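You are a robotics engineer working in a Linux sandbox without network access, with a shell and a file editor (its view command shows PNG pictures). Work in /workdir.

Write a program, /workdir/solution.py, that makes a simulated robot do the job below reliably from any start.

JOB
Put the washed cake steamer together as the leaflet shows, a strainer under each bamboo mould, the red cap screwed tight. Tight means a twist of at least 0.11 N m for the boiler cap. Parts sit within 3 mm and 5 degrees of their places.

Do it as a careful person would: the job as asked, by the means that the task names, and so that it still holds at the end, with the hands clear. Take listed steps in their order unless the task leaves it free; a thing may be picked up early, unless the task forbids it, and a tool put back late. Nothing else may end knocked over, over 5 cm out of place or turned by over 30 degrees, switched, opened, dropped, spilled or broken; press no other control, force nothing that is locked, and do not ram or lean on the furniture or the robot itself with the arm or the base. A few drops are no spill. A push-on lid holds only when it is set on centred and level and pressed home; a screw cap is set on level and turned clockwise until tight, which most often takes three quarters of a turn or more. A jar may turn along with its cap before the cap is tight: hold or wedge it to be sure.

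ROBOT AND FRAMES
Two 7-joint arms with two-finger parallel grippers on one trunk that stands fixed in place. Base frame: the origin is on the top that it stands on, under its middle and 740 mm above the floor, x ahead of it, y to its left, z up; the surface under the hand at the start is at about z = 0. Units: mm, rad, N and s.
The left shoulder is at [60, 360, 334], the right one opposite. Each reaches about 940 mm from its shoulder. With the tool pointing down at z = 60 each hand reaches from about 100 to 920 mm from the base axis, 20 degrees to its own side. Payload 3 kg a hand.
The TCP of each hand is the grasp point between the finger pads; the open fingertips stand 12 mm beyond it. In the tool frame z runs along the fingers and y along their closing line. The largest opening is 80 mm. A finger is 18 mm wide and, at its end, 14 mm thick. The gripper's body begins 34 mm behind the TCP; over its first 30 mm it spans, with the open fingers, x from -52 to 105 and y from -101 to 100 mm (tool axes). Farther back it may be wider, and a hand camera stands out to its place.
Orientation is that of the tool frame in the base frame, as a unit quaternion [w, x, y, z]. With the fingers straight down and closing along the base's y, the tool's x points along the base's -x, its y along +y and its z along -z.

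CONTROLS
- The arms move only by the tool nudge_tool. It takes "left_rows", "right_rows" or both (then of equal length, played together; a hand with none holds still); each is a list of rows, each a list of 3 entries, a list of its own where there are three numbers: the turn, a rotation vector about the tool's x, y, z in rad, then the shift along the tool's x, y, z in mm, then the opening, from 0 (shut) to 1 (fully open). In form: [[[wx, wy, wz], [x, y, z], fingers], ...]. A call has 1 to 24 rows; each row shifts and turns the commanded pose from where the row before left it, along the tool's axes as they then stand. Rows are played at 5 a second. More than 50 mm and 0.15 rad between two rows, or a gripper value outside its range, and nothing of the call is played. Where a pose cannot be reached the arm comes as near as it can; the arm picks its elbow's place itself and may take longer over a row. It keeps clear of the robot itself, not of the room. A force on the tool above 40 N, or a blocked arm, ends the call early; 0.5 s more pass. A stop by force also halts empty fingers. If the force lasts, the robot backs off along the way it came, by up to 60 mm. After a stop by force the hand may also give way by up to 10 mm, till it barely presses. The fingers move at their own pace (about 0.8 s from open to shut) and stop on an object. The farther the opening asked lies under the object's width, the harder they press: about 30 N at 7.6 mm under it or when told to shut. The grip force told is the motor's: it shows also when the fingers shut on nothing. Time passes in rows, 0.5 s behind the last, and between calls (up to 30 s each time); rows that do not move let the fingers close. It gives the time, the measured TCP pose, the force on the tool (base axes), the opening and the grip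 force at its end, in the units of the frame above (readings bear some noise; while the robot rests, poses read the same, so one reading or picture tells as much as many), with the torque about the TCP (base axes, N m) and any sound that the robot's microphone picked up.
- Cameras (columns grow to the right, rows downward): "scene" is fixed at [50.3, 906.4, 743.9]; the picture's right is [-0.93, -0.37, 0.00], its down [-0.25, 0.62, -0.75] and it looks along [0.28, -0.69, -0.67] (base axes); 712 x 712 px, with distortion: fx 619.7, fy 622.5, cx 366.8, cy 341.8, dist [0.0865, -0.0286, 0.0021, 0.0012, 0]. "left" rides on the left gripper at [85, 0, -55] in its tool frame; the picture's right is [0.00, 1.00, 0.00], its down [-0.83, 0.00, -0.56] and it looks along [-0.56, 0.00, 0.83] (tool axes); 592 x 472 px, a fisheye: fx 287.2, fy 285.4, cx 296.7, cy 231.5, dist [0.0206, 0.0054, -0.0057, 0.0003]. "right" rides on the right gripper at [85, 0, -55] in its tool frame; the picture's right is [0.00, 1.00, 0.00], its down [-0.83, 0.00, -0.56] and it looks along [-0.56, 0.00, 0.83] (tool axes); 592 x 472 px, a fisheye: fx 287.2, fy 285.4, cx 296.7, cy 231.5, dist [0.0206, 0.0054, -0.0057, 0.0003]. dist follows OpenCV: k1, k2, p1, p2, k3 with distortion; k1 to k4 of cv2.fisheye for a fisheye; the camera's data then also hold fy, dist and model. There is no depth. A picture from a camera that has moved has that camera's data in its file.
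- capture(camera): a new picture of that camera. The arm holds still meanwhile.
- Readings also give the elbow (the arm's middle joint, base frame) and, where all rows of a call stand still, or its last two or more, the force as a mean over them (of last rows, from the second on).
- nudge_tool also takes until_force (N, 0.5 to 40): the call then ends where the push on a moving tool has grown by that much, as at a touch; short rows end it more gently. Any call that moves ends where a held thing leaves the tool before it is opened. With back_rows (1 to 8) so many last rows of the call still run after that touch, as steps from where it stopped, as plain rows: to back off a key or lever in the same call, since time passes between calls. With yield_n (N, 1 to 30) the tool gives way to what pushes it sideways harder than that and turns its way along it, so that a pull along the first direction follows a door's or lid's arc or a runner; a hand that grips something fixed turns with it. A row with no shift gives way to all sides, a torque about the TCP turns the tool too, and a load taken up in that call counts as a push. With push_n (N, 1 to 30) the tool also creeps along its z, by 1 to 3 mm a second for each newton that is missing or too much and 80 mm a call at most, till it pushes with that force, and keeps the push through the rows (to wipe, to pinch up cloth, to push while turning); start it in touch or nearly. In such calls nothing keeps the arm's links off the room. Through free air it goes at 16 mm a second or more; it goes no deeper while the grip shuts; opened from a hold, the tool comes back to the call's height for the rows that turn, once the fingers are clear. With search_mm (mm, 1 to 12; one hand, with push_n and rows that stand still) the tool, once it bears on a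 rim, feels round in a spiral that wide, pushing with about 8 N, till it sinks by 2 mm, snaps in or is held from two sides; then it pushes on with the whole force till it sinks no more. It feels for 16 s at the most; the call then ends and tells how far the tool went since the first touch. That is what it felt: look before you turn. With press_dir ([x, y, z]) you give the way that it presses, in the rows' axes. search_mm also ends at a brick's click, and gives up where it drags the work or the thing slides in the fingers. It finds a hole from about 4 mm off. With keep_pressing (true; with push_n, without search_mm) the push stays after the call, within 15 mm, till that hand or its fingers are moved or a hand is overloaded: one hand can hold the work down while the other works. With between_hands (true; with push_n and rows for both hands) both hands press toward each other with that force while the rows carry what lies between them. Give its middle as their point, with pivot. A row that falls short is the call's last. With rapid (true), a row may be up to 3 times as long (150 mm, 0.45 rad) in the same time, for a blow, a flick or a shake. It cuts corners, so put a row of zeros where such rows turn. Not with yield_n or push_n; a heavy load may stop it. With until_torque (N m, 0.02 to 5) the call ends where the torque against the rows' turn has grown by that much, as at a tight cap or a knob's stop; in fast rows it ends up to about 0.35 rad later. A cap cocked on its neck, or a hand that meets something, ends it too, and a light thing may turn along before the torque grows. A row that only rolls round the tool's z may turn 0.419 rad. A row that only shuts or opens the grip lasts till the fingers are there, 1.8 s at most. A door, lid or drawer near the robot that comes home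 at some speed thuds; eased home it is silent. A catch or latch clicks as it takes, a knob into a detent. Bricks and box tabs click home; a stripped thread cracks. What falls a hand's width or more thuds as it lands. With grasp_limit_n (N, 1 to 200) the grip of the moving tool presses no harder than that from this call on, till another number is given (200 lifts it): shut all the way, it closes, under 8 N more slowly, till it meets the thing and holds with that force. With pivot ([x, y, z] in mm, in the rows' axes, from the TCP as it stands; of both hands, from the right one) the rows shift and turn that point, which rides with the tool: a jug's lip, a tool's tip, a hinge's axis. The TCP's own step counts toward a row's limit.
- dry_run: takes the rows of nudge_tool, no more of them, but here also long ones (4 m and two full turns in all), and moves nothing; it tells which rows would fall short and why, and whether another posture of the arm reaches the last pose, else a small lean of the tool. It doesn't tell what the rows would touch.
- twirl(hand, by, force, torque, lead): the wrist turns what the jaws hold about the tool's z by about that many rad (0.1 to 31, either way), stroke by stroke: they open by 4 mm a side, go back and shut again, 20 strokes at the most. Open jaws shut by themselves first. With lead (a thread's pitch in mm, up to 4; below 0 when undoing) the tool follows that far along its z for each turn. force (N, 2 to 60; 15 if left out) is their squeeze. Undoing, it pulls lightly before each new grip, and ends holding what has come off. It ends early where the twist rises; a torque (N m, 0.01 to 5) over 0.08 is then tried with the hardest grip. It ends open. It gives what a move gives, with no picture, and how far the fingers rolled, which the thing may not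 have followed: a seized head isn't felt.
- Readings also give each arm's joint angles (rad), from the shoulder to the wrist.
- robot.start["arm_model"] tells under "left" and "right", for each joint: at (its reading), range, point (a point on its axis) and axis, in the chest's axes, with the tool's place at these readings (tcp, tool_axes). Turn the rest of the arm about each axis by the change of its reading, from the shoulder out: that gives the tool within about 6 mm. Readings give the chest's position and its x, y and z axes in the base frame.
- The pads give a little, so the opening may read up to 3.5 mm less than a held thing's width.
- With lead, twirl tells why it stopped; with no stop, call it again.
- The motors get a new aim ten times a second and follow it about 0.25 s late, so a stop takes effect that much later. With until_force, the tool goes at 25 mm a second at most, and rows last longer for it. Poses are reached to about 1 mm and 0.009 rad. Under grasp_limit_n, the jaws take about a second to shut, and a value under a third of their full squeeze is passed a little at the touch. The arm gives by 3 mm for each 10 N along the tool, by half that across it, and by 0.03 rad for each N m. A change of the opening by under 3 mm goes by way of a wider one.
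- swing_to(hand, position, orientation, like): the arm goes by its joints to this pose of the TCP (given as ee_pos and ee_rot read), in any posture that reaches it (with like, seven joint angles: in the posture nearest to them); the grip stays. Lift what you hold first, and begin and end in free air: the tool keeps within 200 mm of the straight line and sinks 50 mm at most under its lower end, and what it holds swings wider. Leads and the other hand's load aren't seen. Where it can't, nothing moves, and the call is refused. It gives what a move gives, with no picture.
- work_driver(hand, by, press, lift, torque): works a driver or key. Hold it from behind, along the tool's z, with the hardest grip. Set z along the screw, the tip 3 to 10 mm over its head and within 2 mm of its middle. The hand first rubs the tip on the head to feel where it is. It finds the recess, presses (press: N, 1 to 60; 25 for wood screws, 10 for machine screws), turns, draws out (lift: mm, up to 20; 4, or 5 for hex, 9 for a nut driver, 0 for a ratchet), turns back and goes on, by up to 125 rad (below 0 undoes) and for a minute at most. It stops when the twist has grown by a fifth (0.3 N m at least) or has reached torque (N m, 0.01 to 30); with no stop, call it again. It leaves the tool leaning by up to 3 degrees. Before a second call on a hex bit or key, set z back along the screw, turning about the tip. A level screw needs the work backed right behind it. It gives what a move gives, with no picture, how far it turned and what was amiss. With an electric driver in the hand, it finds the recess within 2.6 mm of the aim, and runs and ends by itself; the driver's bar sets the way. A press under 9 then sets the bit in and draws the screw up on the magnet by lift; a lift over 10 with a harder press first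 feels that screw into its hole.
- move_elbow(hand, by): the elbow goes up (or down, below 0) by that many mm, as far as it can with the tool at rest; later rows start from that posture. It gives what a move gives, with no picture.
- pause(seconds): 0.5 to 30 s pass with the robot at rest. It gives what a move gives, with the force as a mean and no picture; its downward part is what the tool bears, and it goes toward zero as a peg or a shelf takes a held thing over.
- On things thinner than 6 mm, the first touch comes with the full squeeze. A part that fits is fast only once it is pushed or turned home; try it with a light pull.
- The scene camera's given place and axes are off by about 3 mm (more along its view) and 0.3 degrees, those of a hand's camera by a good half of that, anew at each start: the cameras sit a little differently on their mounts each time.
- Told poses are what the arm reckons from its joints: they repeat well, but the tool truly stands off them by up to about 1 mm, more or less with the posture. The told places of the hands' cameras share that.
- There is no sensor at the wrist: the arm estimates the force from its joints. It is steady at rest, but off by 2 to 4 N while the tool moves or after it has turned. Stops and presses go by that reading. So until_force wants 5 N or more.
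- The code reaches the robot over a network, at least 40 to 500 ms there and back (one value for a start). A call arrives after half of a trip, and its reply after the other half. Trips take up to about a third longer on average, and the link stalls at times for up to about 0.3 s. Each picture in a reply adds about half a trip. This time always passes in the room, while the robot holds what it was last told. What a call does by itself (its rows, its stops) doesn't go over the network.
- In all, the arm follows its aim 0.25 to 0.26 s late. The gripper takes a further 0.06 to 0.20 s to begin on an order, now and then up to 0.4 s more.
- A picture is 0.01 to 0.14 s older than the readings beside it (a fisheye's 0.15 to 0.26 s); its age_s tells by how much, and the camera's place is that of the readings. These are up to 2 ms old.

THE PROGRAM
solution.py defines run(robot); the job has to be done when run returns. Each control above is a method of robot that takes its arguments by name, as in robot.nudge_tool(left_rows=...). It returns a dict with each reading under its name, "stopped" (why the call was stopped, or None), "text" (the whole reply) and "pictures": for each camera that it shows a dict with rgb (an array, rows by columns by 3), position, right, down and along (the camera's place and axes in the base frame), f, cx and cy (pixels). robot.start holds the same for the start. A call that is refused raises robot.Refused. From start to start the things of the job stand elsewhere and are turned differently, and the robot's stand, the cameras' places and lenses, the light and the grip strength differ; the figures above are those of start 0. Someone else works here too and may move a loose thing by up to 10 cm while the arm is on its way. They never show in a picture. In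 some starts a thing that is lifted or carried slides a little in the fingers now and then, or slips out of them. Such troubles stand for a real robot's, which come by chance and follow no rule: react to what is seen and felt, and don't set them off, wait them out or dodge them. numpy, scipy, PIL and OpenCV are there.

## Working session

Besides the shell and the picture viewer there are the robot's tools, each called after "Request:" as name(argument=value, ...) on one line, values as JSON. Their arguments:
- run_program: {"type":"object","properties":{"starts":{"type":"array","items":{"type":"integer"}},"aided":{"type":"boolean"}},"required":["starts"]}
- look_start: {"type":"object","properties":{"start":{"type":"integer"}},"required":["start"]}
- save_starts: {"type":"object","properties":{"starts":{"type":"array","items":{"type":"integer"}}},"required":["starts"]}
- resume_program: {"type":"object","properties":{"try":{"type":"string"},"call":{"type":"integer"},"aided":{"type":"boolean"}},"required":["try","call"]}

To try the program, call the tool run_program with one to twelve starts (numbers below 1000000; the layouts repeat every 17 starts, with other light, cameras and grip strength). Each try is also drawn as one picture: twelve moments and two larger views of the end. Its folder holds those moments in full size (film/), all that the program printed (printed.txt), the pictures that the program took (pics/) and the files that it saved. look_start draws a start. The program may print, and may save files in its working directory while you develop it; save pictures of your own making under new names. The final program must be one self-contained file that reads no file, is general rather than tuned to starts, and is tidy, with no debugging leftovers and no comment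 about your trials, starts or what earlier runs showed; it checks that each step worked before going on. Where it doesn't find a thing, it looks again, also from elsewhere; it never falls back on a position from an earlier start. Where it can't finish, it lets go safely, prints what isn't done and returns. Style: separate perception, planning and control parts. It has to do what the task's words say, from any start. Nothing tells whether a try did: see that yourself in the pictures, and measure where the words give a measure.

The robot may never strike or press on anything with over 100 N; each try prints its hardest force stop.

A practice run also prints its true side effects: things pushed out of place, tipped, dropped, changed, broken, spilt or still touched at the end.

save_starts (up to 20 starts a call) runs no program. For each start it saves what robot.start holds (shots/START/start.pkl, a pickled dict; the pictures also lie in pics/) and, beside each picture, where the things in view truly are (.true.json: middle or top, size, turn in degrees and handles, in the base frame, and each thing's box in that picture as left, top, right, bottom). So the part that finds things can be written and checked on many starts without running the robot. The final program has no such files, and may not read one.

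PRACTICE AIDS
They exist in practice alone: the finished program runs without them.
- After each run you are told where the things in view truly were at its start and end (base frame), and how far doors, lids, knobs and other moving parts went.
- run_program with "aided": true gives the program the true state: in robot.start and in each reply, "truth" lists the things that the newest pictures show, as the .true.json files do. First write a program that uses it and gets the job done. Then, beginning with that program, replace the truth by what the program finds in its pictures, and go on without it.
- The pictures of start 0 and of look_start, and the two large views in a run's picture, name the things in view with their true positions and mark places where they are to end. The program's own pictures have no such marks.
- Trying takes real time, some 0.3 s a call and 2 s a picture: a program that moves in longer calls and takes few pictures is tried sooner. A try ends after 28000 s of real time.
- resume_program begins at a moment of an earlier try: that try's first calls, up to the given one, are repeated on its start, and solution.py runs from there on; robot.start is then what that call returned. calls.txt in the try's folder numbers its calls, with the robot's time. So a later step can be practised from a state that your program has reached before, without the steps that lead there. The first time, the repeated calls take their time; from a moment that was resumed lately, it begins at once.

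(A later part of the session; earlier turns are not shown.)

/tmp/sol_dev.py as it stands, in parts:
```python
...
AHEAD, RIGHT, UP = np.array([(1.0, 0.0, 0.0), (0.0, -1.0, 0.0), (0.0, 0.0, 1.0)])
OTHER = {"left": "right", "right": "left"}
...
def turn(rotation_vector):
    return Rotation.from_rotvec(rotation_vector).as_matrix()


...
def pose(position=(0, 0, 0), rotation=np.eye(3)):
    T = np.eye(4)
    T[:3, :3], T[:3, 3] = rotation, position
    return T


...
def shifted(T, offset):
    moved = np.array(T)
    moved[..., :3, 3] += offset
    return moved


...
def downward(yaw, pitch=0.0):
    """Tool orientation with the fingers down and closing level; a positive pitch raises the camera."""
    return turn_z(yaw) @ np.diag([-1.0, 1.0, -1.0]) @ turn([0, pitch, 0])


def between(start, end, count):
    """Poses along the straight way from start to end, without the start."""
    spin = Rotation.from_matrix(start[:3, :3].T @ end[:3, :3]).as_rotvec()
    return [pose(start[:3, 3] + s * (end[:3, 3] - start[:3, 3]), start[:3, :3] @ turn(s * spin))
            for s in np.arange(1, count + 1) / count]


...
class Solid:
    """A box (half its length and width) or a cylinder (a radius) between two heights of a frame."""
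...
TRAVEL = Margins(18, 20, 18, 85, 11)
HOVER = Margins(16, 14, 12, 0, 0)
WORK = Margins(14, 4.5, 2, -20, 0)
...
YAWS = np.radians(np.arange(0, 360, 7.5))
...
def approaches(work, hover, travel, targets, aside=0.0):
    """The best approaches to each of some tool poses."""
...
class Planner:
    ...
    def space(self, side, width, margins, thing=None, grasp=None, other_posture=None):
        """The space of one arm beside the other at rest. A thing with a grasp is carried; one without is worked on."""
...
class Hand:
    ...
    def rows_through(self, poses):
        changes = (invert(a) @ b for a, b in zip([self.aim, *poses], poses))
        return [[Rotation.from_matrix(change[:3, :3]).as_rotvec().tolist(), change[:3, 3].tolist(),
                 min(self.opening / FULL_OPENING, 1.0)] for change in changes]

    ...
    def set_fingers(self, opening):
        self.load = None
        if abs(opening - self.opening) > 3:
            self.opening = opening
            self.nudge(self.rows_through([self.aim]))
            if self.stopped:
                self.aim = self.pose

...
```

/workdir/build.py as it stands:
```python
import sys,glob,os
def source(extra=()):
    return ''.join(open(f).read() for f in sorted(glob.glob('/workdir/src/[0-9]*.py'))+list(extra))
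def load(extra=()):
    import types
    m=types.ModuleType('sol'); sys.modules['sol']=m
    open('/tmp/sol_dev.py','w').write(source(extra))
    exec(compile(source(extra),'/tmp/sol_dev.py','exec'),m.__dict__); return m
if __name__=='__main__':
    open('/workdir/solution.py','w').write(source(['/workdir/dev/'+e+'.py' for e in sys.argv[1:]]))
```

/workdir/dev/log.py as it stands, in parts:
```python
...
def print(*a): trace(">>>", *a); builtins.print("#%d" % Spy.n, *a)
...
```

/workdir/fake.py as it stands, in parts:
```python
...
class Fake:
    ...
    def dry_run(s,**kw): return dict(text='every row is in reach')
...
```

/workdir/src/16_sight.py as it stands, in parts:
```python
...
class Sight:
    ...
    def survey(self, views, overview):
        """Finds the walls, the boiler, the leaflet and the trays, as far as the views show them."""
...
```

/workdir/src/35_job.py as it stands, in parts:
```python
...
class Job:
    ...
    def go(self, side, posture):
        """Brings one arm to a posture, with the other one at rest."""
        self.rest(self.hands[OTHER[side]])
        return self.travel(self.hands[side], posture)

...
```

```bash
cd /workdir; ls runs | tail -20; cat runs/018_start88/printed.txt | head -40; echo ----; cat runs/018_start89/printed.txt | head -60; tail -60 runs/018_start88/trace.txt
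```

```text
016_start70
016_start71
016_start73
016_start74
016_start76
016_start77
017_start78
017_start79
017_start80
017_start81
017_start82
017_start83
018_start82
018_start84
018_start85
018_start86
018_start87
018_start88
018_start89
018_start90
#168 Trouble: no way to grip the strainer
#168 Trouble: no way to grip the strainer
#168 Trouble: no way to grip the strainer
#168 Trouble: no way to grip the strainer
#168 Trouble: no way to grip the strainer
#168 Trouble: no way to grip the strainer
#168 Trouble: no way to grip the strainer
#169 Not done: strainer not fitted, mould not fitted, mould not fitted, mould not fitted, mould not fitted
cpu 154 s
----
#284 Trouble: the mould has left the fingers
#327 Trouble: the hand does not get to the mould
#337 Trouble: the hand does not get to the mould
#351 Trouble: no way to grip the mould
#374 Trouble: no way to grip the mould
#388 Trouble: no way to grip the mould
#423 Trouble: the hand does not get to the mould
#428 Not done: mould not fitted
cpu 386 s
      in_hand strainer [294.5   3.  124.3] lean 0.0 moved [-0.2  0.   2.1] e0.64 c0.88 v0.91 s0.74 
      locate_seat nozzle_shape [294.3   2.7  86.5] yaw -0.0 moved [-0.1 -0.1  0.1] e0.66 c0.81 v1.00 s0.72
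  #137 t386 do/fit_on/move nudge r 2 rows {'until_force': 10} [294.7, 2.8, 135.2] w30.8 F[0.3, -0.4, 0.1] 
  #138 t389 do/fit_on/move nudge r 10 rows {'until_force': 6} [294.5, 2.9, 117.8] w30.6 F[-0.4, -0.5, 0.1] stopped in row 10 (right hand): the force on the tool changed by as much as was asked; the commanded pose now lies on the row's line, as far along as the tool got
  #139 t390 release/let_go/set_fingers nudge r 1 rows  [294.4, 2.9, 117.7] w44.6 F[-0.3, -0.4, -0.4] 
  #140 t392 fit_on/release/move nudge r 4 rows  [294.0, 2.5, 176.6] w44.6 F[0.2, -0.5, -0.1] 
  #141 t0 fit_on/release/look captu r  
  #142 t393 release/back_out/move nudge r 2 rows  [319.6, 4.9, 176.5] w44.6 F[-0.4, -1.2, -1.0] 
  #143 t0 fit_on/release/look captu r  
      locate strainer [294.1   3.  100.9] lean 0.2 moved [-0.1  0.2  0.4] e0.60 c0.87 v1.00 s0.71 
      SITS strainer [-0.2  0.3  1.3] lean 0.2
  #144 t397 take/go/travel swing r dq0.019 [179.5, 118.4, 122.3] w44.6 F[-0.3, 0.9, -0.4] 
  #145 t0 do/take/look captu r  
      locate strainer [181.3 117.    0.3] lean 0.1 moved [ 1.3 -1.   0.3] e0.65 c0.83 v1.00 s0.72 
  #146 t0 work/do/take dry_r r  every row is in reach
  #147 t408 feel_way/enter/move nudge r 4 rows {'until_force': 10} [181.0, 117.0, 62.4] w44.6 F[0.5, -1.0, 1.0] 
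  #148 t409 feel_way/enter/move nudge r 2 rows {'until_force': 10} [181.1, 117.6, 43.6] w44.6 F[-1.4, -0.4, 1.0] 
  #149 t0 do/take/look captu r  
      locate strainer [180.8 117.2   0.3] lean 0.1 moved [-0.5  0.2  0. ] e0.71 c0.87 v1.00 s0.78 
  #150 t412 feel_way/enter/move nudge r 7 rows {'until_force': 10} [181.0, 117.7, 17.7] w44.6 F[0.9, 0.7, -1.1] 
  #151 t413 take/grip/set_fingers nudge r 1 rows  [181.0, 117.6, 17.7] w31.2 F[0.7, 1.0, -0.7] 
  #152 t415 take/back_out/move nudge r 5 rows  [181.4, 116.7, 62.8] w31.2 F[1.0, 1.5, -0.5] 
  #153 t417 take/back_out/move nudge r 6 rows  [180.0, 118.0, 122.1] w31.2 F[1.5, 1.4, -1.1] 
  #154 t0 fit_on/bring/look captu r  
      in_hand strainer [179.4 118.2 105.3] lean 0.1 moved [-0.5  0.4  0.1] e0.59 c0.89 v0.90 s0.71 
      in_hand strainer [179.3 118.3 105.3] lean 0.0 moved [-0.6  0.4  2.1] e0.59 c0.89 v0.90 s0.71 
  #155 t420 bring/go/travel swing r dq0.036 [404.0, 118.6, 217.2] w31.2 F[0.8, 1.3, -1.7] 
  #156 t422 bring/go/travel swing r dq0.030 [403.9, 117.4, 176.9] w31.2 F[2.4, 2.1, -1.2] 
  #157 t0 fit_on/over_seat/look captu r  
      in_hand strainer [403.8 117.7 159.6] lean 0.3 moved [ 0.4  0.  -0.2] e0.61 c0.88 v0.90 s0.72 
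      in_hand strainer [404.  117.7 159.5] lean 0.5 moved [0.6 0.  1.7] e0.61 c0.88 v0.90 s0.72 
      locate_seat nozzle_shape [378.5 118.3  86.5] yaw 0.0 moved [-0.2  0.6 -0.1] e0.67 c0.91 v1.00 s0.77
  #158 t424 fit_on/enter/move nudge r 2 rows  [378.5, 118.1, 177.0] w31.2 F[0.6, 0.5, -1.6] 
  #159 t0 fit_on/over_seat/look captu r  
      in_hand strainer [378.6 118.6 159.4] lean 0.0 moved [ 0.2  0.  -0.1] e0.68 c0.89 v0.90 s0.76 
      in_hand strainer [378.7 118.6 159.4] lean 0.1 moved [0.3 0.  1.9] e0.68 c0.89 v0.90 s0.76 
      locate_seat nozzle_shape [378.7 118.3  86.4] yaw 0.0 moved [ 0.2 -0.  -0.1] e0.67 c0.81 v1.00 s0.72
  #160 t427 fit_on/enter/move nudge r 9 rows {'until_force': 10} [379.1, 118.4, 142.1] w31.2 F[0.5, 0.0, 1.2] 
  #161 t0 fit_on/over_seat/look captu r  
      in_hand strainer [378.7 118.7 124.8] lean 0.2 moved [-0.4  0.   0.2] e0.57 c0.89 v0.90 s0.70 
      in_hand strainer [378.6 118.8 124.9] lean 0.3 moved [-0.5  0.   2.2] e0.57 c0.89 v0.90 s0.70 
      locate_seat nozzle_shape [378.6 118.3  86.5] yaw 0.0 moved [-0.1 -0.   0.1] e0.65 c0.81 v1.00 s0.71
  #162 t429 do/fit_on/move nudge r 2 rows {'until_force': 10} [379.3, 118.6, 136.0] w31.2 F[0.8, 0.7, 0.6] 
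  #163 t432 do/fit_on/move nudge r 10 rows {'until_force': 6} [379.1, 118.5, 117.8] w31.2 F[0.3, 0.2, -0.8] stopped in row 9 (right hand): the force on the tool changed by as much as was asked; the commanded pose now lies on the row's line, as far along as the tool got
  #164 t433 release/let_go/set_fingers nudge r 1 rows  [379.1, 118.5, 117.7] w45.0 F[0.2, 0.1, -1.4] 
  #165 t435 fit_on/release/move nudge r 4 rows  [378.7, 118.0, 177.1] w45.0 F[-0.6, -0.1, -1.8] 
  #166 t0 fit_on/release/look captu r  
  #167 t436 release/back_out/move nudge r 2 rows  [404.1, 117.9, 176.8] w45.0 F[-0.1, -0.2, -2.2] 
  #168 t0 fit_on/release/look captu r  
      locate strainer [379.  118.6 100.4] lean 0.2 moved [ 0.5  0.1 -0. ] e0.57 c0.90 v1.00 s0.70 
      SITS strainer [0.4 0.3 0.9] lean 0.2
>>> Trouble: no way to grip the strainer
>>> Trouble: no way to grip the strainer
>>> Trouble: no way to grip the strainer
>>> Trouble: no way to grip the strainer
>>> Trouble: no way to grip the strainer
>>> Trouble: no way to grip the strainer
>>> Trouble: no way to grip the strainer
  #169 t450 attempt/rest/travel swing r dq0.007 [379.6, -360.2, 600.4] w45.0 F[-0.7, 0.4, -1.7] 
>>> Not done: strainer not fitted, mould not fitted, mould not fitted, mould not fitted, mould not fitted
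```

```bash
cd /workdir; cat dev/log.py dev/drop.py logs.py q2.py layouts.py; cat src/12_shapes.py | head -140
```

```text
# ---------------------------------------------------------------- development only
import pickle, time, traceback, sys, builtins
LOG = []; TRACE = []
_KINDS = {"boiler cap": CAP, "nozzle plate": PLATE, "steam strainer": STRAINER, "bamboo mould": MOULD}
def trace(*a): TRACE.append(" ".join(map(str, a)))
def print(*a): trace(">>>", *a); builtins.print("#%d" % Spy.n, *a)
def _brief(reply, side):
    if side + "_ee_pos" not in reply: return reply["text"][:200] if "pictures" not in reply or not reply["pictures"] else ""
    extra = [l for l in reply["text"].split("\n") if not l.startswith(("chest", "left_", "right_", "time", "right joints", "left joints"))]
    return "%s w%.1f F%s %s" % (reply[side + "_ee_pos"], reply[side + "_width"], reply[side + "_wrist_force"], " | ".join(extra)[:330])
class Spy:
    n = 0; truth = None
    def __init__(self, robot):
        self._r, self.start, self.Refused = robot, robot.start, robot.Refused
        self._keep("start", {}, robot.start)
    def _keep(self, name, kw, reply):
        r = dict(reply); tag = [f.name for f in traceback.extract_stack()[:-2] if f.filename == __file__ and not f.name.startswith(("_", "<"))][-7:]
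        r["pictures"] = {c: dict(p, rgb=cv2.imencode(".png", p["rgb"])[1]) for c, p in reply.get("pictures", {}).items()}
        LOG.append((Spy.n, name, kw, r, tag))
    def __getattr__(self, name):
        def call(**kw):
            side = kw.get("hand") or kw.get("camera") or ("left" if "left_rows" in kw else "right")
            try: reply = getattr(self._r, name)(**kw)
            except self.Refused as e:
                trace("  #- %s REFUSED %s %s" % (name, e, kw)); raise
            Spy.n += 1
            self._keep(name, kw, reply)
            if "truth" in reply and name == "capture": Spy.truth = reply["truth"]
            note = ""
            if name == "swing_to": note = "dq%.3f" % np.abs(np.array(reply[side + "_joint angles"]) - kw["like"]).max()
            if name == "nudge_tool": note = "%d rows %s" % (len(kw[side + "_rows"]), {k: v for k, v in kw.items() if "rows" not in k} or "")
            trace("  #%d t%.0f %s %s %s %s %s" % (Spy.n, reply.get("time", 0), "/".join(LOG[-1][4][-4:-1]), name[:5], side[0], note, _brief(reply, side)))
            return reply
        return call
def _vs(kind, at):
    if not Spy.truth: return ""
    mid = Thing(kind, at).middle
    T = [t for t in Spy.truth if _KINDS.get(t["name"]) is kind]
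    if not T: return "no truth"
    t = min(T, key=lambda t: np.linalg.norm(mid - t["centre"]))
    return "err %s (true tilt %s)" % (mid - t["centre"], t["tilt"])
_fit_thing, _fit = fit_thing, fit
def fit_thing(views, kind, starts, play, hiders=(), frame=None):
    m = _fit_thing(views, kind, starts, play, hiders, frame); who = traceback.extract_stack()[-2].name
    if who != "strangers" or m.score > 0.42:
        trace("      %s %s %s lean %.1f moved %s e%.2f c%.2f v%.2f s%.2f %s" % (who, kind.name, m.pose[:3, 3], np.degrees(lean(m.pose)), (m.pose - starts[0])[:3, 3], m.edges, m.colours, m.in_view, m.score, _vs(kind, m.pose)))
    return m
def fit(views, shape, starts, *a, **k):
    m = _fit(views, shape, starts, *a, **k); who = traceback.extract_stack()[-2].name
    if who != "fit_thing" and len(starts):
        trace("      %s %s %s yaw %.1f moved %s e%.2f c%.2f v%.2f s%.2f" % (who, shape.__name__, m.pose[:3, 3], np.degrees(heading(m.pose)), (m.pose - starts[0])[:3, 3], m.edges, m.colours, m.in_view, m.score))
    return m
_misfit = misfit
def misfit(thing, seat):
    trace("      SITS", thing.kind.name, (thing.pose - seat)[:3, 3], "lean %.1f" % np.degrees(lean(thing.pose))); return _misfit(thing, seat)
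_run = run
def run(robot):
    np.set_printoptions(precision=1, suppress=True, linewidth=200)
    try: _run(Spy(robot))
    except Exception: traceback.print_exc(file=sys.stdout)
    finally:
        pickle.dump(LOG, open("log.pkl", "wb")); open("trace.txt", "w").write("\n".join(TRACE) + "\n")
        builtins.print("cpu %.0f s" % time.process_time())


# ---------------------------------------------------------------- development only: lets the first thing of each kind fall
_fit_on, _x = Job.fit_on, 0
def _drop_fit_on(self, hand, step):
    _dropped = self.__dict__.setdefault('_dropped', set())
    if step.kind is PLATE or step.kind in _dropped: return _fit_on(self, hand, step)
    _dropped.add(step.kind); thing = hand.load
    rng = np.random.default_rng(int(abs(self.scene.fixed_camera.sum()) * 10) + len(_dropped))
    tilt = np.radians(rng.choice([70, 85]) if step.kind is MOULD else rng.choice([85, 100]))
    space = self.planner.space(hand.side, hand.width, HOVER, thing, hand.grasp)
    for rise in (55, 75, 100, 130):
      for spot in self.spots_for(thing)[:2]:
        tools = np.concatenate([shifted(spot, rise * UP) @ spun(tipped(thing.kind, tilt) @ pose(rotation=turn_z(s)) @ hand.grasp, YAWS[::2]) for s in (-heading(hand.grasp), np.pi - heading(hand.grasp))])
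        n, q = hand.arm.postures(tools, 48)
        if not len(q): continue
        q = q[(space.room(q) > 5) & (hand.arm.slack(q) > 0.1)]
        for posture in q[np.argsort(effort(q, hand.posture))][:9:3]:
            global find_way
            keep = find_way; find_way = lambda space, a, b, rng, *rest: keep(space, a, b, rng)
            ok = self.go(hand.side, posture); find_way = keep
            if ok:
                print("DROP", thing.kind.name, thing.middle, np.degrees(tilt))
                hand.opening = 70; hand.nudge(hand.rows_through([hand.aim] * 3)); hand.opening = 0; hand.nudge(hand.rows_through([hand.aim]))
                hand.check_hold()
    print("no drop")
    return _fit_on(self, hand, step)
Job.fit_on = _drop_fit_on
import pickle,cv2,numpy as np
def load(run):
    """Pictures of a logged run: list of dicts with n, tag, pic, side, width, tool reading, truth."""
    L=pickle.load(open(f'/workdir/runs/{run}/log.pkl','rb')); last=L[0][3]; out=[]
    for n,name,kw,r,tag in L:
        if 'left_ee_pos' in r: last=r
        for cam,p in r.get('pictures',{}).items():
            p=dict(p,rgb=cv2.imdecode(p['rgb'],cv2.IMREAD_UNCHANGED))
            out.append(dict(n=n,tag='/'.join(tag[-5:-2] if tag[-2:-1]==['capture'] else tag[-5:-2]),pic=p,cam=cam,reading=last,truth=r.get('truth')))
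    return L[0][3],out
def sheet(imgs,labels,cols,fn,scale=1.0):
    imgs=[cv2.resize(i,None,fx=scale,fy=scale,interpolation=cv2.INTER_AREA) if scale!=1 else i for i in imgs]
    h=max(i.shape[0] for i in imgs); w=max(i.shape[1] for i in imgs); rows=-(-len(imgs)//cols)
    S=np.zeros((rows*h,cols*w,3),np.uint8)
    for k,(i,l) in enumerate(zip(imgs,labels)):
        if i.ndim==2: i=np.dstack([i]*3)
        y,x=k//cols*h,k%cols*w; S[y:y+i.shape[0],x:x+i.shape[1]]=i
        cv2.putText(S,str(l),(x+3,y+13),0,0.45,(0,0,0),3); cv2.putText(S,str(l),(x+3,y+13),0,0.45,(255,255,0),1)
    cv2.imwrite(fn,S[...,::-1])
from pdata import *
run=sys.argv[1]; ns=list(map(int,sys.argv[2:]))
st,P=logs.load(run)
ims=[];lab=[]
for p in P:
    if p['n'] in ns and p['cam']!='scene':
        ims.append((255*(p['pic']['rgb']/255)**0.8).astype(np.uint8)); lab.append(f"{p['n']} {p['cam']}")
logs.sheet(ims,lab,min(3,len(ims)),'my/a.png')
import json,glob,numpy as np
def layout(s):
    out=[]
    for f in sorted(glob.glob(f'/workdir/shots/{s}/pics/*.true.json')):
        for t in json.load(open(f))['things']:
            if not any(o['name']==t['name'] and np.allclose(o['centre'],t['centre'],atol=3) for o in out): out.append(t)
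    return out
if __name__=='__main__':
    import pickle
    for s in range(17):
        L=layout(s); st=pickle.load(open(f'shots/{s}/start.pkl','rb'))
        def f(n,y=False): return ' '.join('(%d,%d%s%s)'%(t['centre'][0],t['centre'][1],'' if t['foot_top_z'][0] else '_',' y%d'%t['yaw'] if y else '') for t in L if n in t['name'])
        print(s,'B',f('steamer boiler'),'L',f('leaflet',1),'P',f('plate',1),'C',f('cap'),'\n   S',f('strainer'),'M',f('bamboo'),'\n   T',f('tray',1),'| hands',st['left_ee_pos'],st['right_ee_pos'],'scene',np.round(st['pictures']['scene']['position']), st['chest position'], st['arm_model']['left']['point'][0])
# ======================================================================================
# Perception: shapes. Each gives, for an eye in the thing's frame, rows of a point, its tangent and its look.
# ======================================================================================

def marks(points, tangents=(1, 0, 0), look=EDGE):
    points = np.reshape(points, (-1, 3))
    return np.column_stack([points, np.broadcast_to(tangents, points.shape), np.full(len(points), look)])


def ring(radius, z, count=32, look=EDGE):
    angles = np.arange(count) * 2 * np.pi / count
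    c, s = np.cos(angles), np.sin(angles)
    return marks(np.column_stack([radius * c, radius * s, np.full(count, z)]), np.column_stack([-s, c, 0 * c]), look)


def line(start, end, spacing):
    start, end = np.array(start, float), np.array(end, float)
    count = int(np.linalg.norm(end - start) / spacing) + 1
    return marks(start + (np.arange(count)[:, None] + 0.5) / count * (end - start), unit(end - start))


def rectangle(half, z, spacing):
    corners = [(half[0] * a, half[1] * b, z) for a, b in ((1, 1), (-1, 1), (-1, -1), (1, -1), (1, 1))]
    return np.vstack([line(a, b, spacing) for a, b in zip(corners, corners[1:])])


def near_side(rows, eye):
    return rows[((eye[:2] - rows[:, :2]) * unit(rows[:, :2])).sum(1) > 0.1 * np.linalg.norm(eye[:2])]


def turned(eye, profile, count=32):
    """The edges of a round body, from its radii and heights, bottom to top."""
    profile = np.array([(0, profile[0][1]), *profile, (0, profile[-1][1])], float)
    normals = unit(np.diff(profile, axis=0))[:, ::-1] * [1, -1]
    parts = []
    for (radius, z), faces in zip(profile[1:], zip(normals, normals[1:])):
        rows = ring(radius, z, count)
        to_eye = np.column_stack([unit(rows[:, :2]) @ eye[:2] - radius, np.full(count, eye[2] - z)])
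        parts.append(rows[(to_eye @ np.transpose(faces)).max(1) > 0])
    for low, high, (outward, upward) in zip(profile[1:-2], profile[2:], normals[1:]):
        facing = (low[0] - upward / outward * (eye[2] - low[1])) / (np.hypot(*eye[:2]) + 1e-9)
        if high[1] - low[1] > 5 and abs(facing) < 0.75 and np.hypot(*eye[:2]) > 0.25 * abs(eye[2] - high[1]):
            for angle in np.arctan2(eye[1], eye[0]) + np.arccos(facing) * np.array([1, -1]):
                parts.append(line(*((r * np.cos(angle), r * np.sin(angle), z) for r, z in (low, high)), 4))
    return np.vstack(parts)


def placed(shape, eye, at):
    """A shape that stands at some point of a larger one."""
    return shape(eye - at) + np.append(at, np.zeros(4))


def top_shows(kind, eye):
    """Whether the eye is near and high enough to make out what is on a thing's top."""
    distance = np.linalg.norm(eye)
    steepness = (eye[2] - kind.height) / distance
    return steepness > distance / 330 or (steepness > 0.2 and distance < 120)


def bore(radius, eye):
    """The mouth in a thing's foot, if the eye is under it."""
    return ring(radius, 0)[:32 * (-eye[2] > 0.25 * np.linalg.norm(eye))]


def cap_shape(eye):
    top = eye[2] > CAP.height / 2
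    return np.vstack([turned(eye, [(18.1, 0), (18.1, 16.4), (17, CAP.height)]), bore(CAP_BORE, eye),
                      ring(12 if top else 16, CAP.height * top, 16, RED), near_side(ring(18.1, CAP.height / 2, 16, RED), eye)])


def mould_shape(eye):
    end = MOULD.height * (eye[2] > MOULD.height / 2)
    steepness = (abs(eye[2] - MOULD.height / 2) - MOULD.height / 2) / (np.hypot(*eye[:2]) + 1e-9)
    parts = [turned(eye, [(MOULD.radius, 0), (MOULD.radius, MOULD.height)])]
    parts += [near_side(ring(MOULD.radius, z, 12, TAN), eye) for z in (10, 28, 47, 65)]
    parts += [ring(17.9, end)] * int(steepness > 0.15) + [ring(20.2, end, 16, TAN)] * int(steepness > 0.9)
    return np.vstack(parts)


def strainer_shape(eye):
    parts = [turned(eye, [(STRAINER.radius, 0), (STRAINER.radius, 16.8), (14, STRAINER.height)]), bore(12.7, eye)]
    if top_shows(STRAINER, eye):
        holes = np.vstack([ring(radius, STRAINER.height, count) for radius, count in ((0, 1), (5.5, 6), (10.5, 12))])
        parts += [marks(holes[:, :3], tangent, SPOT) for tangent in (unit(eye * [1, 1, 0]), unit(np.cross(UP, eye)))]
    return np.vstack(parts)


def nozzle_shape(eye):
    top = NOZZLES[0, 2]
    return np.vstack([turned(eye, [(NOZZLE_RADIUS, NOZZLE_FOOT), (NOZZLE_RADIUS, top - 3.5), (9, top)], 20),
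                      ring(2.7, top, 12), ring(6, top, 10, TAN), near_side(ring(24.5, NOZZLE_FOOT, 24), eye)])


def plate_shape(eye):
    knob = turned(eye, [(13.7, 24), (13.7, 40.8), (11.5, PLATE.height)], 20)
    nozzles = [placed(nozzle_shape, eye, nozzle * [1, 1, 0]) for nozzle in NOZZLES]
    return np.vstack([rectangle(PLATE_HALF, PLATE_FACE, 8), knob, *nozzles])


def neck_shape(eye):
    return np.vstack([turned(eye, [(NECK_RADIUS, BOILER_RIM + 1), (NECK_RADIUS, NECK[2])]), ring(NECK_BORE, NECK[2]),
                      ring((NECK_RADIUS + NECK_BORE) / 2, NECK[2], 12, TAN)])


def boiler_shape(eye):
    opening = placed(lambda eye: rectangle(OPENING_HALF, BOILER_RIM, 5), eye, PLATE_SEAT * [1, 1, 0])
    return np.vstack([rectangle(BOILER_HALF - 0.5, BOILER_RIM, 10), opening])


def open_boiler_shape(eye):
    return np.vstack([boiler_shape(eye), placed(neck_shape, eye, NECK * [1, 1, 0])])


def tray_shape(eye):
    return rectangle(TRAY_HALF - 1, TRAY_RIM - 2, 10)


def leaflet_shape(eye):
    sheet = rectangle((LEAFLET_LENGTH / 2, LEAFLET_HALF_WIDTH), 0, 10)
    frame = pose([1, 0, 2], turn([0, LEAFLET_LEAN - np.pi / 2, 0])) @ pose([LEAFLET_LENGTH / 2, 0, 0])
    return marks(carry(frame, sheet[:, :3]), sheet[:, 3:6] @ frame[:3, :3].T)


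def pads_shape(eye):
    """The edges of the wide open fingers' pads, in the tool frame."""
    corners = np.array([(8.8, 41.5, 9.8), (8.8, 49.2, 9.8), (8.8, 49.2, -4.3), (-9.9, 49.2, -4.3), (-9.9, 40.9, -4.3), (-9.9, 40.9, 2)])
    edges = [*zip(corners, corners[1:]), np.array([(8.8, 54.4, 9), (8.8, 54.4, -3)])]
    return np.vstack([line(a * [1, side, 1], b * [1, side, 1], 1)[1:-1] for a, b in edges for side in (1, -1)])


SHAPES = {CAP: cap_shape, PLATE: plate_shape, STRAINER: strainer_shape, MOULD: mould_shape}
```

```bash
cd /workdir; grep -n -E "dry_r|>>>|locate mould|strangers mould" runs/018_start89/trace.txt | sed -n '/left the fingers/,$p' | cut -c1-330 | head -70
```

```text
448:>>> Trouble: the mould has left the fingers
454:      locate mould [292.2 118.  102.4] lean 0.0 moved [0. 0. 0.] e0.00 c0.00 v0.00 s0.00 
457:      locate mould [292.2 118.  102.4] lean 0.0 moved [0. 0. 0.] e0.00 c0.00 v0.00 s0.00 
460:      locate mould [292.2 118.  102.4] lean 0.0 moved [0. 0. 0.] e0.00 c0.00 v0.00 s0.00 
463:      locate mould [292.2 118.  102.4] lean 0.0 moved [0. 0. 0.] e0.00 c0.00 v0.00 s0.00 
466:      locate mould [292.2 118.  102.4] lean 0.0 moved [0. 0. 0.] e0.00 c0.00 v0.00 s0.00 
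469:      locate mould [292.2 118.  102.4] lean 0.0 moved [0. 0. 0.] e0.00 c0.00 v0.00 s0.00 
475:      locate mould [292.2 118.  102.4] lean 0.0 moved [0. 0. 0.] e0.00 c0.00 v0.00 s0.00 
476:      strangers mould [-15.  206.9  24.2] lean 88.8 moved [1.2 3.9 1.7] e0.52 c0.53 v1.00 s0.53 
486:      locate mould [-18.9 210.7  24. ] lean 89.2 moved [-3.8  3.8 -0.2] e0.34 c0.74 v1.00 s0.50 
487:  #314 t0 do/put_aside/take dry_r l  left hand would fall short: row 7, 8 (row 7: the arm would meet the robot's body; short by 11.0 mm and 0.0 rad; no clear posture reaches the last pose from here; it does with the tool turned by [0.157
490:      locate mould [-20.2 212.5  23.9] lean 88.9 moved [-1.3  1.8 -0.1] e0.37 c0.76 v1.00 s0.53 
491:  #317 t0 do/put_aside/take dry_r l  left hand would fall short: row 7, 8 (row 7: the arm would meet the robot's body; short by 9.0 mm and 0.0 rad; no clear posture reaches the last pose from here; it does with the tool turned by [0.157,
493:      locate mould [-21.1 215.6  23.7] lean 89.7 moved [-0.9  3.1 -0.2] e0.43 c0.75 v1.00 s0.55 
494:  #319 t0 do/put_aside/take dry_r l  left hand would fall short: row 7, 8 (row 7: the arm would meet the robot's body; short by 13.0 mm and 0.0 rad; no clear posture reaches the last pose from here; it does with the tool turned by [0.314
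497:      locate mould [-22.5 221.2  23.6] lean 90.4 moved [-1.4  5.6 -0.2] e0.65 c0.86 v1.00 s0.73 
498:  #322 t0 do/put_aside/take dry_r l  left hand would fall short: row 6, 7, 8 (row 6: the arm would meet the robot's body; short by 7.0 mm and 0.0 rad; no clear posture reaches the last pose from here)
501:      locate mould [-22.9 222.7  23.2] lean 90.6 moved [-0.4  1.5 -0.4] e0.77 c0.83 v1.00 s0.79 
502:  #325 t0 do/put_aside/take dry_r l  left hand would fall short: row 5, 6, 7, 8 (row 5: the arm would meet the robot's body; short by 4.0 mm and 0.0 rad; no clear posture reaches the last pose from here)
504:      locate mould [-22.9 222.9  22.7] lean 90.5 moved [ 0.   0.2 -0.5] e0.77 c0.83 v1.00 s0.79 
505:  #327 t0 do/put_aside/take dry_r l  left hand would fall short: row 5, 6, 7, 8 (row 5: the arm would meet the robot's body; short by 9.0 mm and 0.0 rad; no clear posture reaches the last pose from here)
506:>>> Trouble: the hand does not get to the mould
509:      locate mould [-22.9 223.   22.2] lean 90.2 moved [ 0.   0.1 -0.5] e0.77 c0.84 v1.00 s0.80 
510:  #330 t0 do/put_aside/take dry_r l  left hand would fall short: row 5, 6, 7, 8 (row 5: the arm would meet the robot's body; short by 10.0 mm and 0.0 rad; no clear posture reaches the last pose from here)
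512:      locate mould [-22.7 223.2  21.7] lean 89.8 moved [ 0.1  0.2 -0.4] e0.77 c0.83 v1.00 s0.79 
513:  #332 t0 do/put_aside/take dry_r l  left hand would fall short: row 5, 6, 7, 8 (row 5: the arm would meet the robot's body; short by 10.0 mm and 0.0 rad; no clear posture reaches the last pose from here)
515:      locate mould [-22.6 223.4  21.4] lean 89.6 moved [ 0.1  0.1 -0.4] e0.77 c0.83 v1.00 s0.79 
516:  #334 t0 do/put_aside/take dry_r l  left hand would fall short: row 5, 6, 7, 8 (row 5: the arm would meet the robot's body; short by 11.0 mm and 0.0 rad; no clear posture reaches the last pose from here)
519:      locate mould [-22.5 223.5  21. ] lean 89.8 moved [ 0.1  0.1 -0.4] e0.80 c0.85 v1.00 s0.82 
520:  #337 t0 do/put_aside/take dry_r l  left hand would fall short: row 5, 6, 7, 8 (row 5: the arm would meet the robot's body; short by 11.0 mm and 0.0 rad; no clear posture reaches the last pose from here)
521:>>> Trouble: the hand does not get to the mould
532:      locate mould [-22.9 223.8  20.6] lean 89.8 moved [-0.3  0.3 -0.3] e0.76 c0.85 v1.00 s0.79 
533:  #348 t0 do/put_aside/take dry_r l  left hand would fall short: row 7, 8 (row 7: the arm would meet the robot's body; short by 10.0 mm and 0.0 rad; no clear posture reaches the last pose from here; it does with the tool turned by [0.297
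536:      locate mould [-22.7 223.8  20.5] lean 89.7 moved [ 0.2  0.  -0.2] e0.77 c0.83 v1.00 s0.79 
537:  #351 t0 do/put_aside/take dry_r l  left hand would fall short: row 7, 8 (row 7: the arm would meet the robot's body; short by 10.0 mm and 0.0 rad; no clear posture reaches the last pose from here; it does with the tool turned by [0.297
538:>>> Trouble: no way to grip the mould
541:      locate mould [-22.7 224.5  20.3] lean 89.8 moved [-0.1  0.6 -0.2] e0.79 c0.79 v1.00 s0.79 
542:  #354 t0 do/put_aside/take dry_r l  left hand would fall short: row 5, 6, 7, 8 (row 5: the arm would meet the robot's body; short by 11.0 mm and 0.0 rad; no clear posture reaches the last pose from here)
545:      locate mould [-22.8 224.4  20. ] lean 89.6 moved [-0.1 -0.1 -0.3] e0.78 c0.84 v1.00 s0.81 
546:  #357 t0 do/put_aside/take dry_r l  left hand would fall short: row 5, 6, 7, 8 (row 5: the arm would meet the robot's body; short by 11.0 mm and 0.0 rad; no clear posture reaches the last pose from here)
554:      locate mould [-22.3 224.1  19.7] lean 89.4 moved [ 0.5 -0.3 -0.3] e0.78 c0.83 v1.00 s0.80 
555:  #365 t0 do/put_aside/take dry_r l  left hand would fall short: row 5, 6, 7, 8 (row 5: the arm would meet the robot's body; short by 12.0 mm and 0.0 rad; no clear posture reaches the last pose from here)
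558:      locate mould [-22.4 224.8  19.6] lean 88.6 moved [-0.1  0.7 -0.2] e0.71 c0.72 v1.00 s0.71 
559:  #368 t0 do/put_aside/take dry_r l  left hand would fall short: row 3, 4, 5, 6, 7, 8 (row 3: the arm would meet the robot's body; short by 15.0 mm and 0.0 rad; no clear posture reaches the last pose from here)
562:      locate mould [-21.9 224.1  19.2] lean 88.8 moved [ 0.5 -0.7 -0.3] e0.79 c0.85 v1.00 s0.82 
563:  #371 t0 do/put_aside/take dry_r l  left hand would fall short: row 5, 6, 7, 8 (row 5: the arm would meet the robot's body; short by 12.0 mm and 0.0 rad; no clear posture reaches the last pose from here)
566:      locate mould [-22.6 223.9  19.1] lean 89.0 moved [-0.6 -0.2 -0.1] e0.81 c0.87 v1.00 s0.83 
567:  #374 t0 do/put_aside/take dry_r l  left hand would fall short: row 5, 6, 7, 8 (row 5: the arm would meet the robot's body; short by 11.0 mm and 0.0 rad; no clear posture reaches the last pose from here)
568:>>> Trouble: no way to grip the mould
571:      locate mould [-22.1 224.2  19.1] lean 89.1 moved [0.4 0.3 0. ] e0.80 c0.86 v1.00 s0.82 
572:  #377 t0 do/put_aside/take dry_r l  left hand would fall short: row 5, 6, 7, 8 (row 5: the arm would meet the robot's body; short by 12.0 mm and 0.0 rad; no clear posture reaches the last pose from here)
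574:      locate mould [-21.8 224.2  19.1] lean 89.1 moved [ 0.4 -0.1  0. ] e0.80 c0.87 v1.00 s0.83 
575:  #379 t0 do/put_aside/take dry_r l  left hand would fall short: row 5, 6, 7, 8 (row 5: the arm would meet the robot's body; short by 12.0 mm and 0.0 rad; no clear posture reaches the last pose from here)
578:      locate mould [-21.9 224.   19.1] lean 89.0 moved [-0.2 -0.1 -0. ] e0.80 c0.88 v1.00 s0.83 
579:  #382 t0 do/put_aside/take dry_r l  left hand would fall short: row 5, 6, 7, 8 (row 5: the arm would meet the robot's body; short by 12.0 mm and 0.0 rad; no clear posture reaches the last pose from here)
582:      locate mould [-22.3 224.2  19.1] lean 89.2 moved [-0.3  0.2 -0. ] e0.77 c0.85 v1.00 s0.80 
583:  #385 t0 do/put_aside/take dry_r l  left hand would fall short: row 7, 8 (row 7: the arm would meet the robot's body; short by 11.0 mm and 0.0 rad; no clear posture reaches the last pose from here; it does with the tool turned by [0.14,
586:      locate mould [-22.4 224.1  19.1] lean 89.1 moved [-0.1 -0.1 -0. ] e0.80 c0.86 v1.00 s0.82 
587:  #388 t0 do/put_aside/take dry_r l  left hand would fall short: row 5, 6, 7, 8 (row 5: the arm would meet the robot's body; short by 12.0 mm and 0.0 rad; no clear posture reaches the last pose from here)
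588:>>> Trouble: no way to grip the mould
591:      locate mould [-22.  224.4  19.1] lean 89.2 moved [ 0.4  0.2 -0. ] e0.80 c0.87 v1.00 s0.83 
592:  #391 t0 do/put_aside/take dry_r l  left hand would fall short: row 5, 6, 7, 8 (row 5: the arm would meet the robot's body; short by 12.0 mm and 0.0 rad; no clear posture reaches the last pose from here)
595:      locate mould [-22.3 224.2  19. ] lean 89.2 moved [-0.3 -0.2 -0.1] e0.81 c0.87 v1.00 s0.84 
596:  #394 t0 do/put_aside/take dry_r l  left hand would fall short: row 5, 6, 7, 8 (row 5: the arm would meet the robot's body; short by 12.0 mm and 0.0 rad; no clear posture reaches the last pose from here)
605:      locate mould [-22.5 224.7  18.9] lean 89.1 moved [-0.2  0.5 -0.1] e0.80 c0.86 v1.00 s0.82 
606:  #402 t0 do/put_aside/take dry_r l  left hand would fall short: row 5, 6, 7, 8 (row 5: the arm would meet the robot's body; short by 12.0 mm and 0.0 rad; no clear posture reaches the last pose from here)
609:      locate mould [-22.9 225.7  19.1] lean 88.8 moved [-0.4  1.   0.1] e0.74 c0.72 v1.00 s0.73 
610:  #405 t0 do/put_aside/take dry_r l  left hand would fall short: row 3, 4, 5, 6, 7, 8 (row 3: the arm would meet the robot's body; short by 15.0 mm and 0.0 rad; no clear posture reaches the last pose from here)
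623:      locate mould [-22.2 224.   18.9] lean 88.9 moved [ 0.7 -1.7 -0.2] e0.79 c0.85 v1.00 s0.81 
624:  #418 t0 do/put_aside/take dry_r l  left hand would fall short: row 5, 6, 7, 8 (row 5: the arm would meet the robot's body; short by 14.0 mm and 0.0 rad; no clear posture reaches the last pose from here)
```

View /workdir/runs/018_start89/film.png

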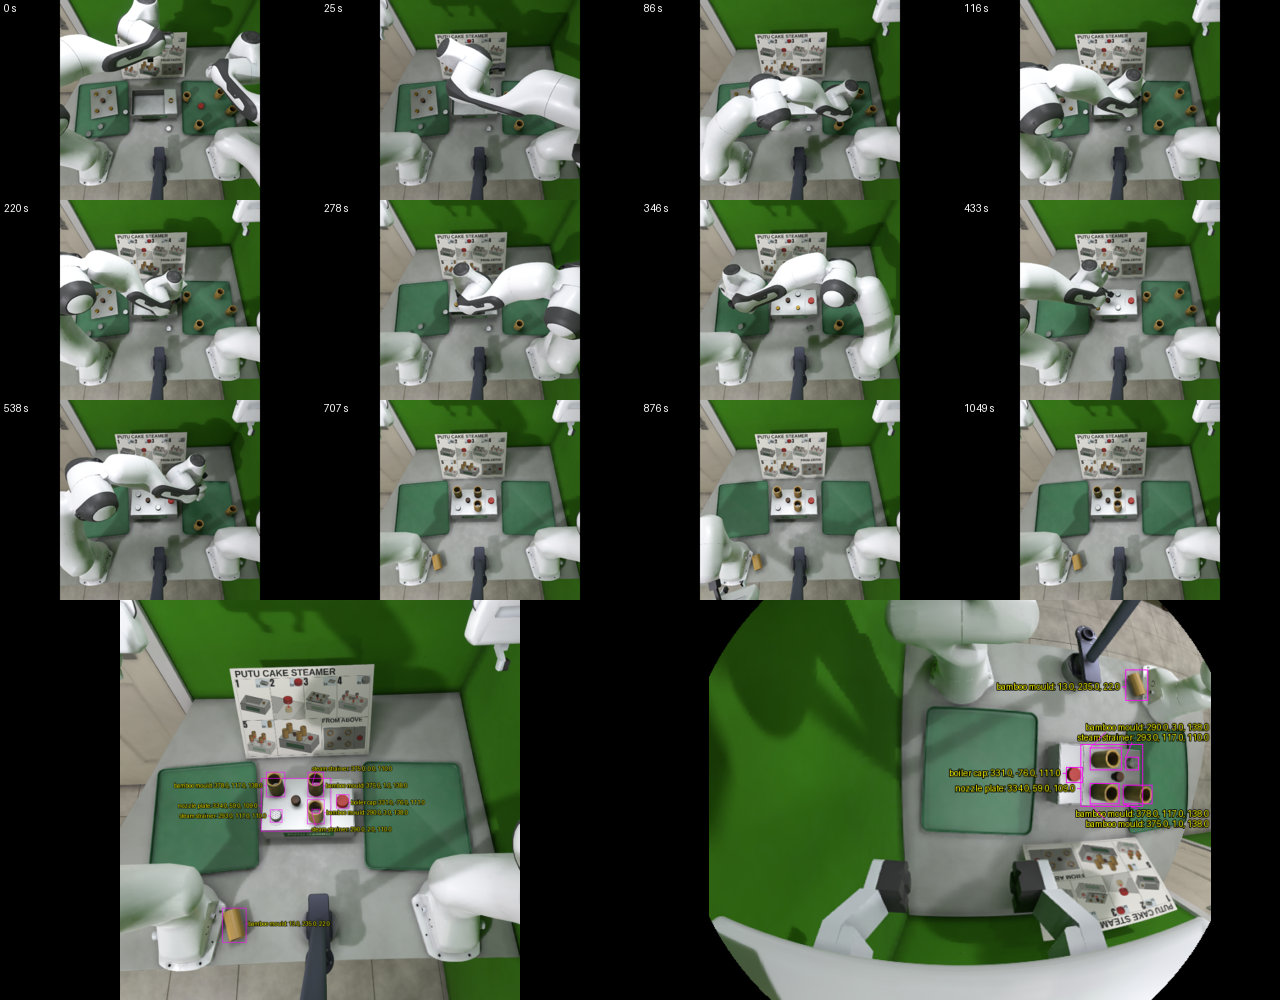

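```bash
cd /workdir; for d in runs/01[0-8]*; do echo "$d: $(grep -c . $d/printed.txt) $(grep -E 'Trouble|DROP|Not done' $d/printed.txt | sed 's/Trouble: //' | uniq | head -4 | tr '\n' ';' | cut -c1-220)"; done; ls probes dev
```

```text
runs/010_start4: 46 
runs/011_start4: 110 
runs/012_start22: 439 
runs/012_start26: 575     raise Trouble(f"the fingers shut to {self.width:.0f} mm, which is no {thing.kind.name}");<run_path>.the fingers shut to 0 mm, which is no mould;    raise Trouble(f"the {self.side} arm fell short: {self.stopped or 'ou
runs/012_start33: 522 
runs/013_start34: 423 
runs/013_start35: 483 
runs/013_start36: 405 
runs/013_start37: 190     raise Trouble(f"no way to bring the {thing.kind.name} to its place");<run_path>.no way to bring the strainer to its place;    raise Trouble(f"the {hand.side} arm finds no way to rest");<run_path>.the left arm finds n
runs/013_start40: 422 
runs/013_start41: 321     raise Trouble(f"no way to bring the {thing.kind.name} to its place");<run_path>.no way to bring the strainer to its place;    raise Trouble(f"the {hand.side} arm finds no way to rest");<run_path>.the left arm finds n
runs/013_start42: 410 
runs/013_start44: 219     raise Trouble(f"no way to bring the {thing.kind.name} to its place");<run_path>.no way to bring the strainer to its place;    raise Trouble(f"the {hand.side} arm finds no way to rest");<run_path>.the left arm finds n
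runs/013_start45: 415 
runs/013_start46: 426 
runs/013_start47: 29 
runs/013_start48: 430 
runs/014_start51: 14 #19 the boiler, the leaflet and the trays are not all to be seen;#81 the boiler, the leaflet and the trays are not all to be seen;#141 the boiler, the leaflet and the trays are not all to be seen;#205 the boiler, the lea
runs/014_start52: 14 #20 the boiler, the leaflet and the trays are not all to be seen;#92 the boiler, the leaflet and the trays are not all to be seen;#162 the boiler, the leaflet and the trays are not all to be seen;#230 the boiler, the lea
runs/014_start53: 4 #292 the seat for the mould is not where it was;#356 the seat for the mould is not where it was;
runs/014_start54: 14 #17 the boiler, the leaflet and the trays are not all to be seen;#84 the boiler, the leaflet and the trays are not all to be seen;#150 the boiler, the leaflet and the trays are not all to be seen;#216 the boiler, the lea
runs/015_start55: 0 
runs/015_start56: 0 
runs/015_start57: 0 
runs/015_start58: 0 
runs/015_start59: 0 
runs/015_start60: 0 
runs/015_start61: 0 
runs/015_start62: 3 #27 the cap is no longer where it was;
runs/015_start63: 0 
runs/015_start64: 2 
runs/015_start68: 0 
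runs/015_start69: 0 
runs/016_start70: 12 #38 DROP cap [ 450.5 -320.1   98.3] 85.0;#40 the cap has left the fingers;#51 the cap is no longer where it was;#103 the cap has not screwed down tight;
runs/016_start71: 10 #30 DROP cap [ 469.6 -250.3  153.5] 100.0;#32 the cap has left the fingers;#96 the cap sits 8 mm high, 3 mm aside and leans by 1 degrees;#129 the cap sits 9 mm high, 2 mm aside and leans by 1 degrees;
runs/016_start73: 8 #35 DROP cap [ 339.7 -360.   123.8] 85.0;#37 the cap has left the fingers;#183 DROP strainer [390.4 359.4  96.6] 85.0;#185 the strainer has left the fingers;
runs/016_start74: 17 #26 the cap is no longer where it was;#44 DROP cap [ 330.1 -230.7  153.7] 100.0;#46 the cap has left the fingers;#160 DROP strainer [390.4 449.9 151.3] 100.0;
runs/016_start76: 10 #33 DROP cap [ 390.1 -210.1  152.8] 85.0;#35 the cap has left the fingers;#45 the cap is no longer where it was;#84 the cap sits 6 mm high, 1 mm aside and leans by 2 degrees;
runs/016_start77: 10 #36 DROP cap [279.8 170.4  78.2] 85.0;#38 the cap has left the fingers;#77 the cap sits 7 mm high, 2 mm aside and leans by 1 degrees;#113 the cap sits 7 mm high, 1 mm aside and leans by 2 degrees;
runs/017_start78: 3 #205 the strainer sits 3 mm high, 1 mm aside and leans by 1 degrees;
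runs/017_start79: 2 
runs/017_start80: 3 #105 the nozzle plate sits 7 mm high, 6 mm aside and leans by 3 degrees;
runs/017_start81: 3 #48 the cap sits 3 mm high, 1 mm aside and leans by 3 degrees;
runs/017_start82: 10 #25 the left arm fell short: out of reach;#27 the left arm fell short: out of reach;#35 the left arm fell short: out of reach;#37 the left arm fell short: out of reach;
runs/017_start83: 2 
runs/018_start82: 3 #80 the nozzle plate has left the fingers;
runs/018_start84: 3 #49 the cap is no longer where it was;
runs/018_start85: 2 
runs/018_start86: 2 
runs/018_start87: 2 
runs/018_start88: 9 #168 no way to grip the strainer;#169 Not done: strainer not fitted, mould not fitted, mould not fitted, mould not fitted, mould not fitted;
runs/018_start89: 9 #284 the mould has left the fingers;#327 the hand does not get to the mould;#337 the hand does not get to the mould;#351 no way to grip the mould;
runs/018_start90: 2 
dev:
aided.py
drop.py
log.py
probe1.py
probe2.py
truthsight.py

probes:
src_v1
src_v2
src_v3
src_v4
src_v5
```

```bash
cd /workdir; cat > dev/probe3.py <<'EOF'


# ---------------------------------------------------------------- development only: where the control halts the hand at the feet
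import pickle
def run(robot):
    job = Job(robot); job.survey(); rng = np.random.default_rng(1); out = []; P = job.planner
    n = 0
    for trial in range(400):
        if n >= 70: break
        side = rng.choice(["left", "right"]); own = rng.random() < 0.65; hand = job.hands[side]
        foot = (hand.arm.shoulder if own else job.hands[OTHER[side]].arm.shoulder) * [1, 1, 0]
        th = rng.uniform(-2.6, 2.6); width = rng.choice([10.0, 45.0, 80.0])
        at = foot + rng.uniform(95, 125) * np.array([np.cos(th), np.sin(th), 0]) + rng.uniform(18, 50) * UP
        if at[0] < -80: continue
        targets = np.array([pose(at, downward(yaw, np.radians(rng.choice([0, 16, -16, -29, 32, 46])))) for yaw in YAWS[::2]])
        work, hover, travel = (P.space(side, width, m) for m in (WORK, HOVER, TRAVEL))
        work.feet = [Solid(pose(foot), 60, 0, 140)]
        for sp in (hover, travel): sp.feet = sp.feet + [Solid(pose(foot), (80, 125), 0, 165, (-100, 0))]
        ways = approaches(work, hover, travel, targets)
        if not ways: continue
        way = ways[rng.integers(len(ways))]
        try:
            hand.set_fingers(width)
            if not job.go(side, way.posture): continue
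        except Trouble as e:
            print(e); continue
        n += 1
        for k in range(8):
            d = np.append(rng.normal(0, 10, 2), 0) * (k > 0); R = pose(rotation=turn(rng.normal(0, 0.08, 3) * (k > 0)))
            above, down = shifted(way.poses[1], d) @ R, shifted(way.poses[2], d) @ R
            poses = between(hand.aim, above, 2) + between(above, down, 22)
            text = robot.dry_run(**{side + "_rows": hand.rows_through(poses)})["text"]
            out.append(dict(side=side, own=own, foot=foot, width=hand.width, poses=np.array(poses), text=text, q=hand.posture))
        pickle.dump(out, open("probe.pkl", "wb"))
    print(n, "postures", len(out), "probes")
EOF
python3 build.py probe3
```

```text
(no output)
```

Request:
run_program(starts=[4], aided=true)

```text
start 4: the program ran to its end; ended at 212 s after 179 calls; force stops 0; side effects: none; picture: runs/019_start4/film.png
truly, at the start (base frame, mm): nozzle plate middle [376.0, 348.0, 26.0], turned -171.0 degrees; steam strainer middle [300.0, 206.0, 14.0], turned -138.0 degrees; bamboo mould middle [282.0, -437.0, 42.0], turned -7.0 degrees; steam strainer middle [216.0, 349.0, 14.0], turned -34.0 degrees; bamboo mould middle [395.0, -383.0, 42.0], turned -115.0 degrees; steam strainer middle [175.0, 413.0, 14.0], turned -78.0 degrees; bamboo mould middle [379.0, -177.0, 42.0], turned 155.0 degrees; steam strainer middle [189.0, -57.0, 10.0], turned 23.0 degrees; bamboo mould middle [199.0, -234.0, 42.0], turned 174.0 degrees; boiler cap middle [327.0, -268.0, 13.0], turned 167.0 degrees; steamer leaflet middle [638.0, 30.0, 133.0], turned -89.0 degrees; steamer boiler middle [335.0, 25.0, 57.0], turned -90.0 degrees; mould tray middle [326.0, -307.0, 7.0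], turned -93.0 degrees
truly, at the end (base frame, mm): nozzle plate middle [376.0, 348.0, 26.0], turned -171.0 degrees; steam strainer middle [300.0, 206.0, 14.0], turned -138.0 degrees; bamboo mould middle [282.0, -437.0, 42.0], turned -7.0 degrees; steam strainer middle [216.0, 349.0, 14.0], turned -34.0 degrees; bamboo mould middle [395.0, -383.0, 42.0], turned -115.0 degrees; steam strainer middle [175.0, 413.0, 14.0], turned -78.0 degrees; bamboo mould middle [379.0, -177.0, 42.0], turned 155.0 degrees; steam strainer middle [189.0, -57.0, 10.0], turned 23.0 degrees; bamboo mould middle [199.0, -234.0, 42.0], turned 174.0 degrees; boiler cap middle [327.0, -268.0, 13.0], turned 167.0 degrees; nozzle tray middle [336.0, 350.0, 7.0], turned -86.0 degrees; steamer boiler middle [335.0, 25.0, 57.0], turned -90.0 degrees; steamer leaflet middle [638.0, 30.0, 133.0], turned -89.0 degrees
14 postures 112 probes
```

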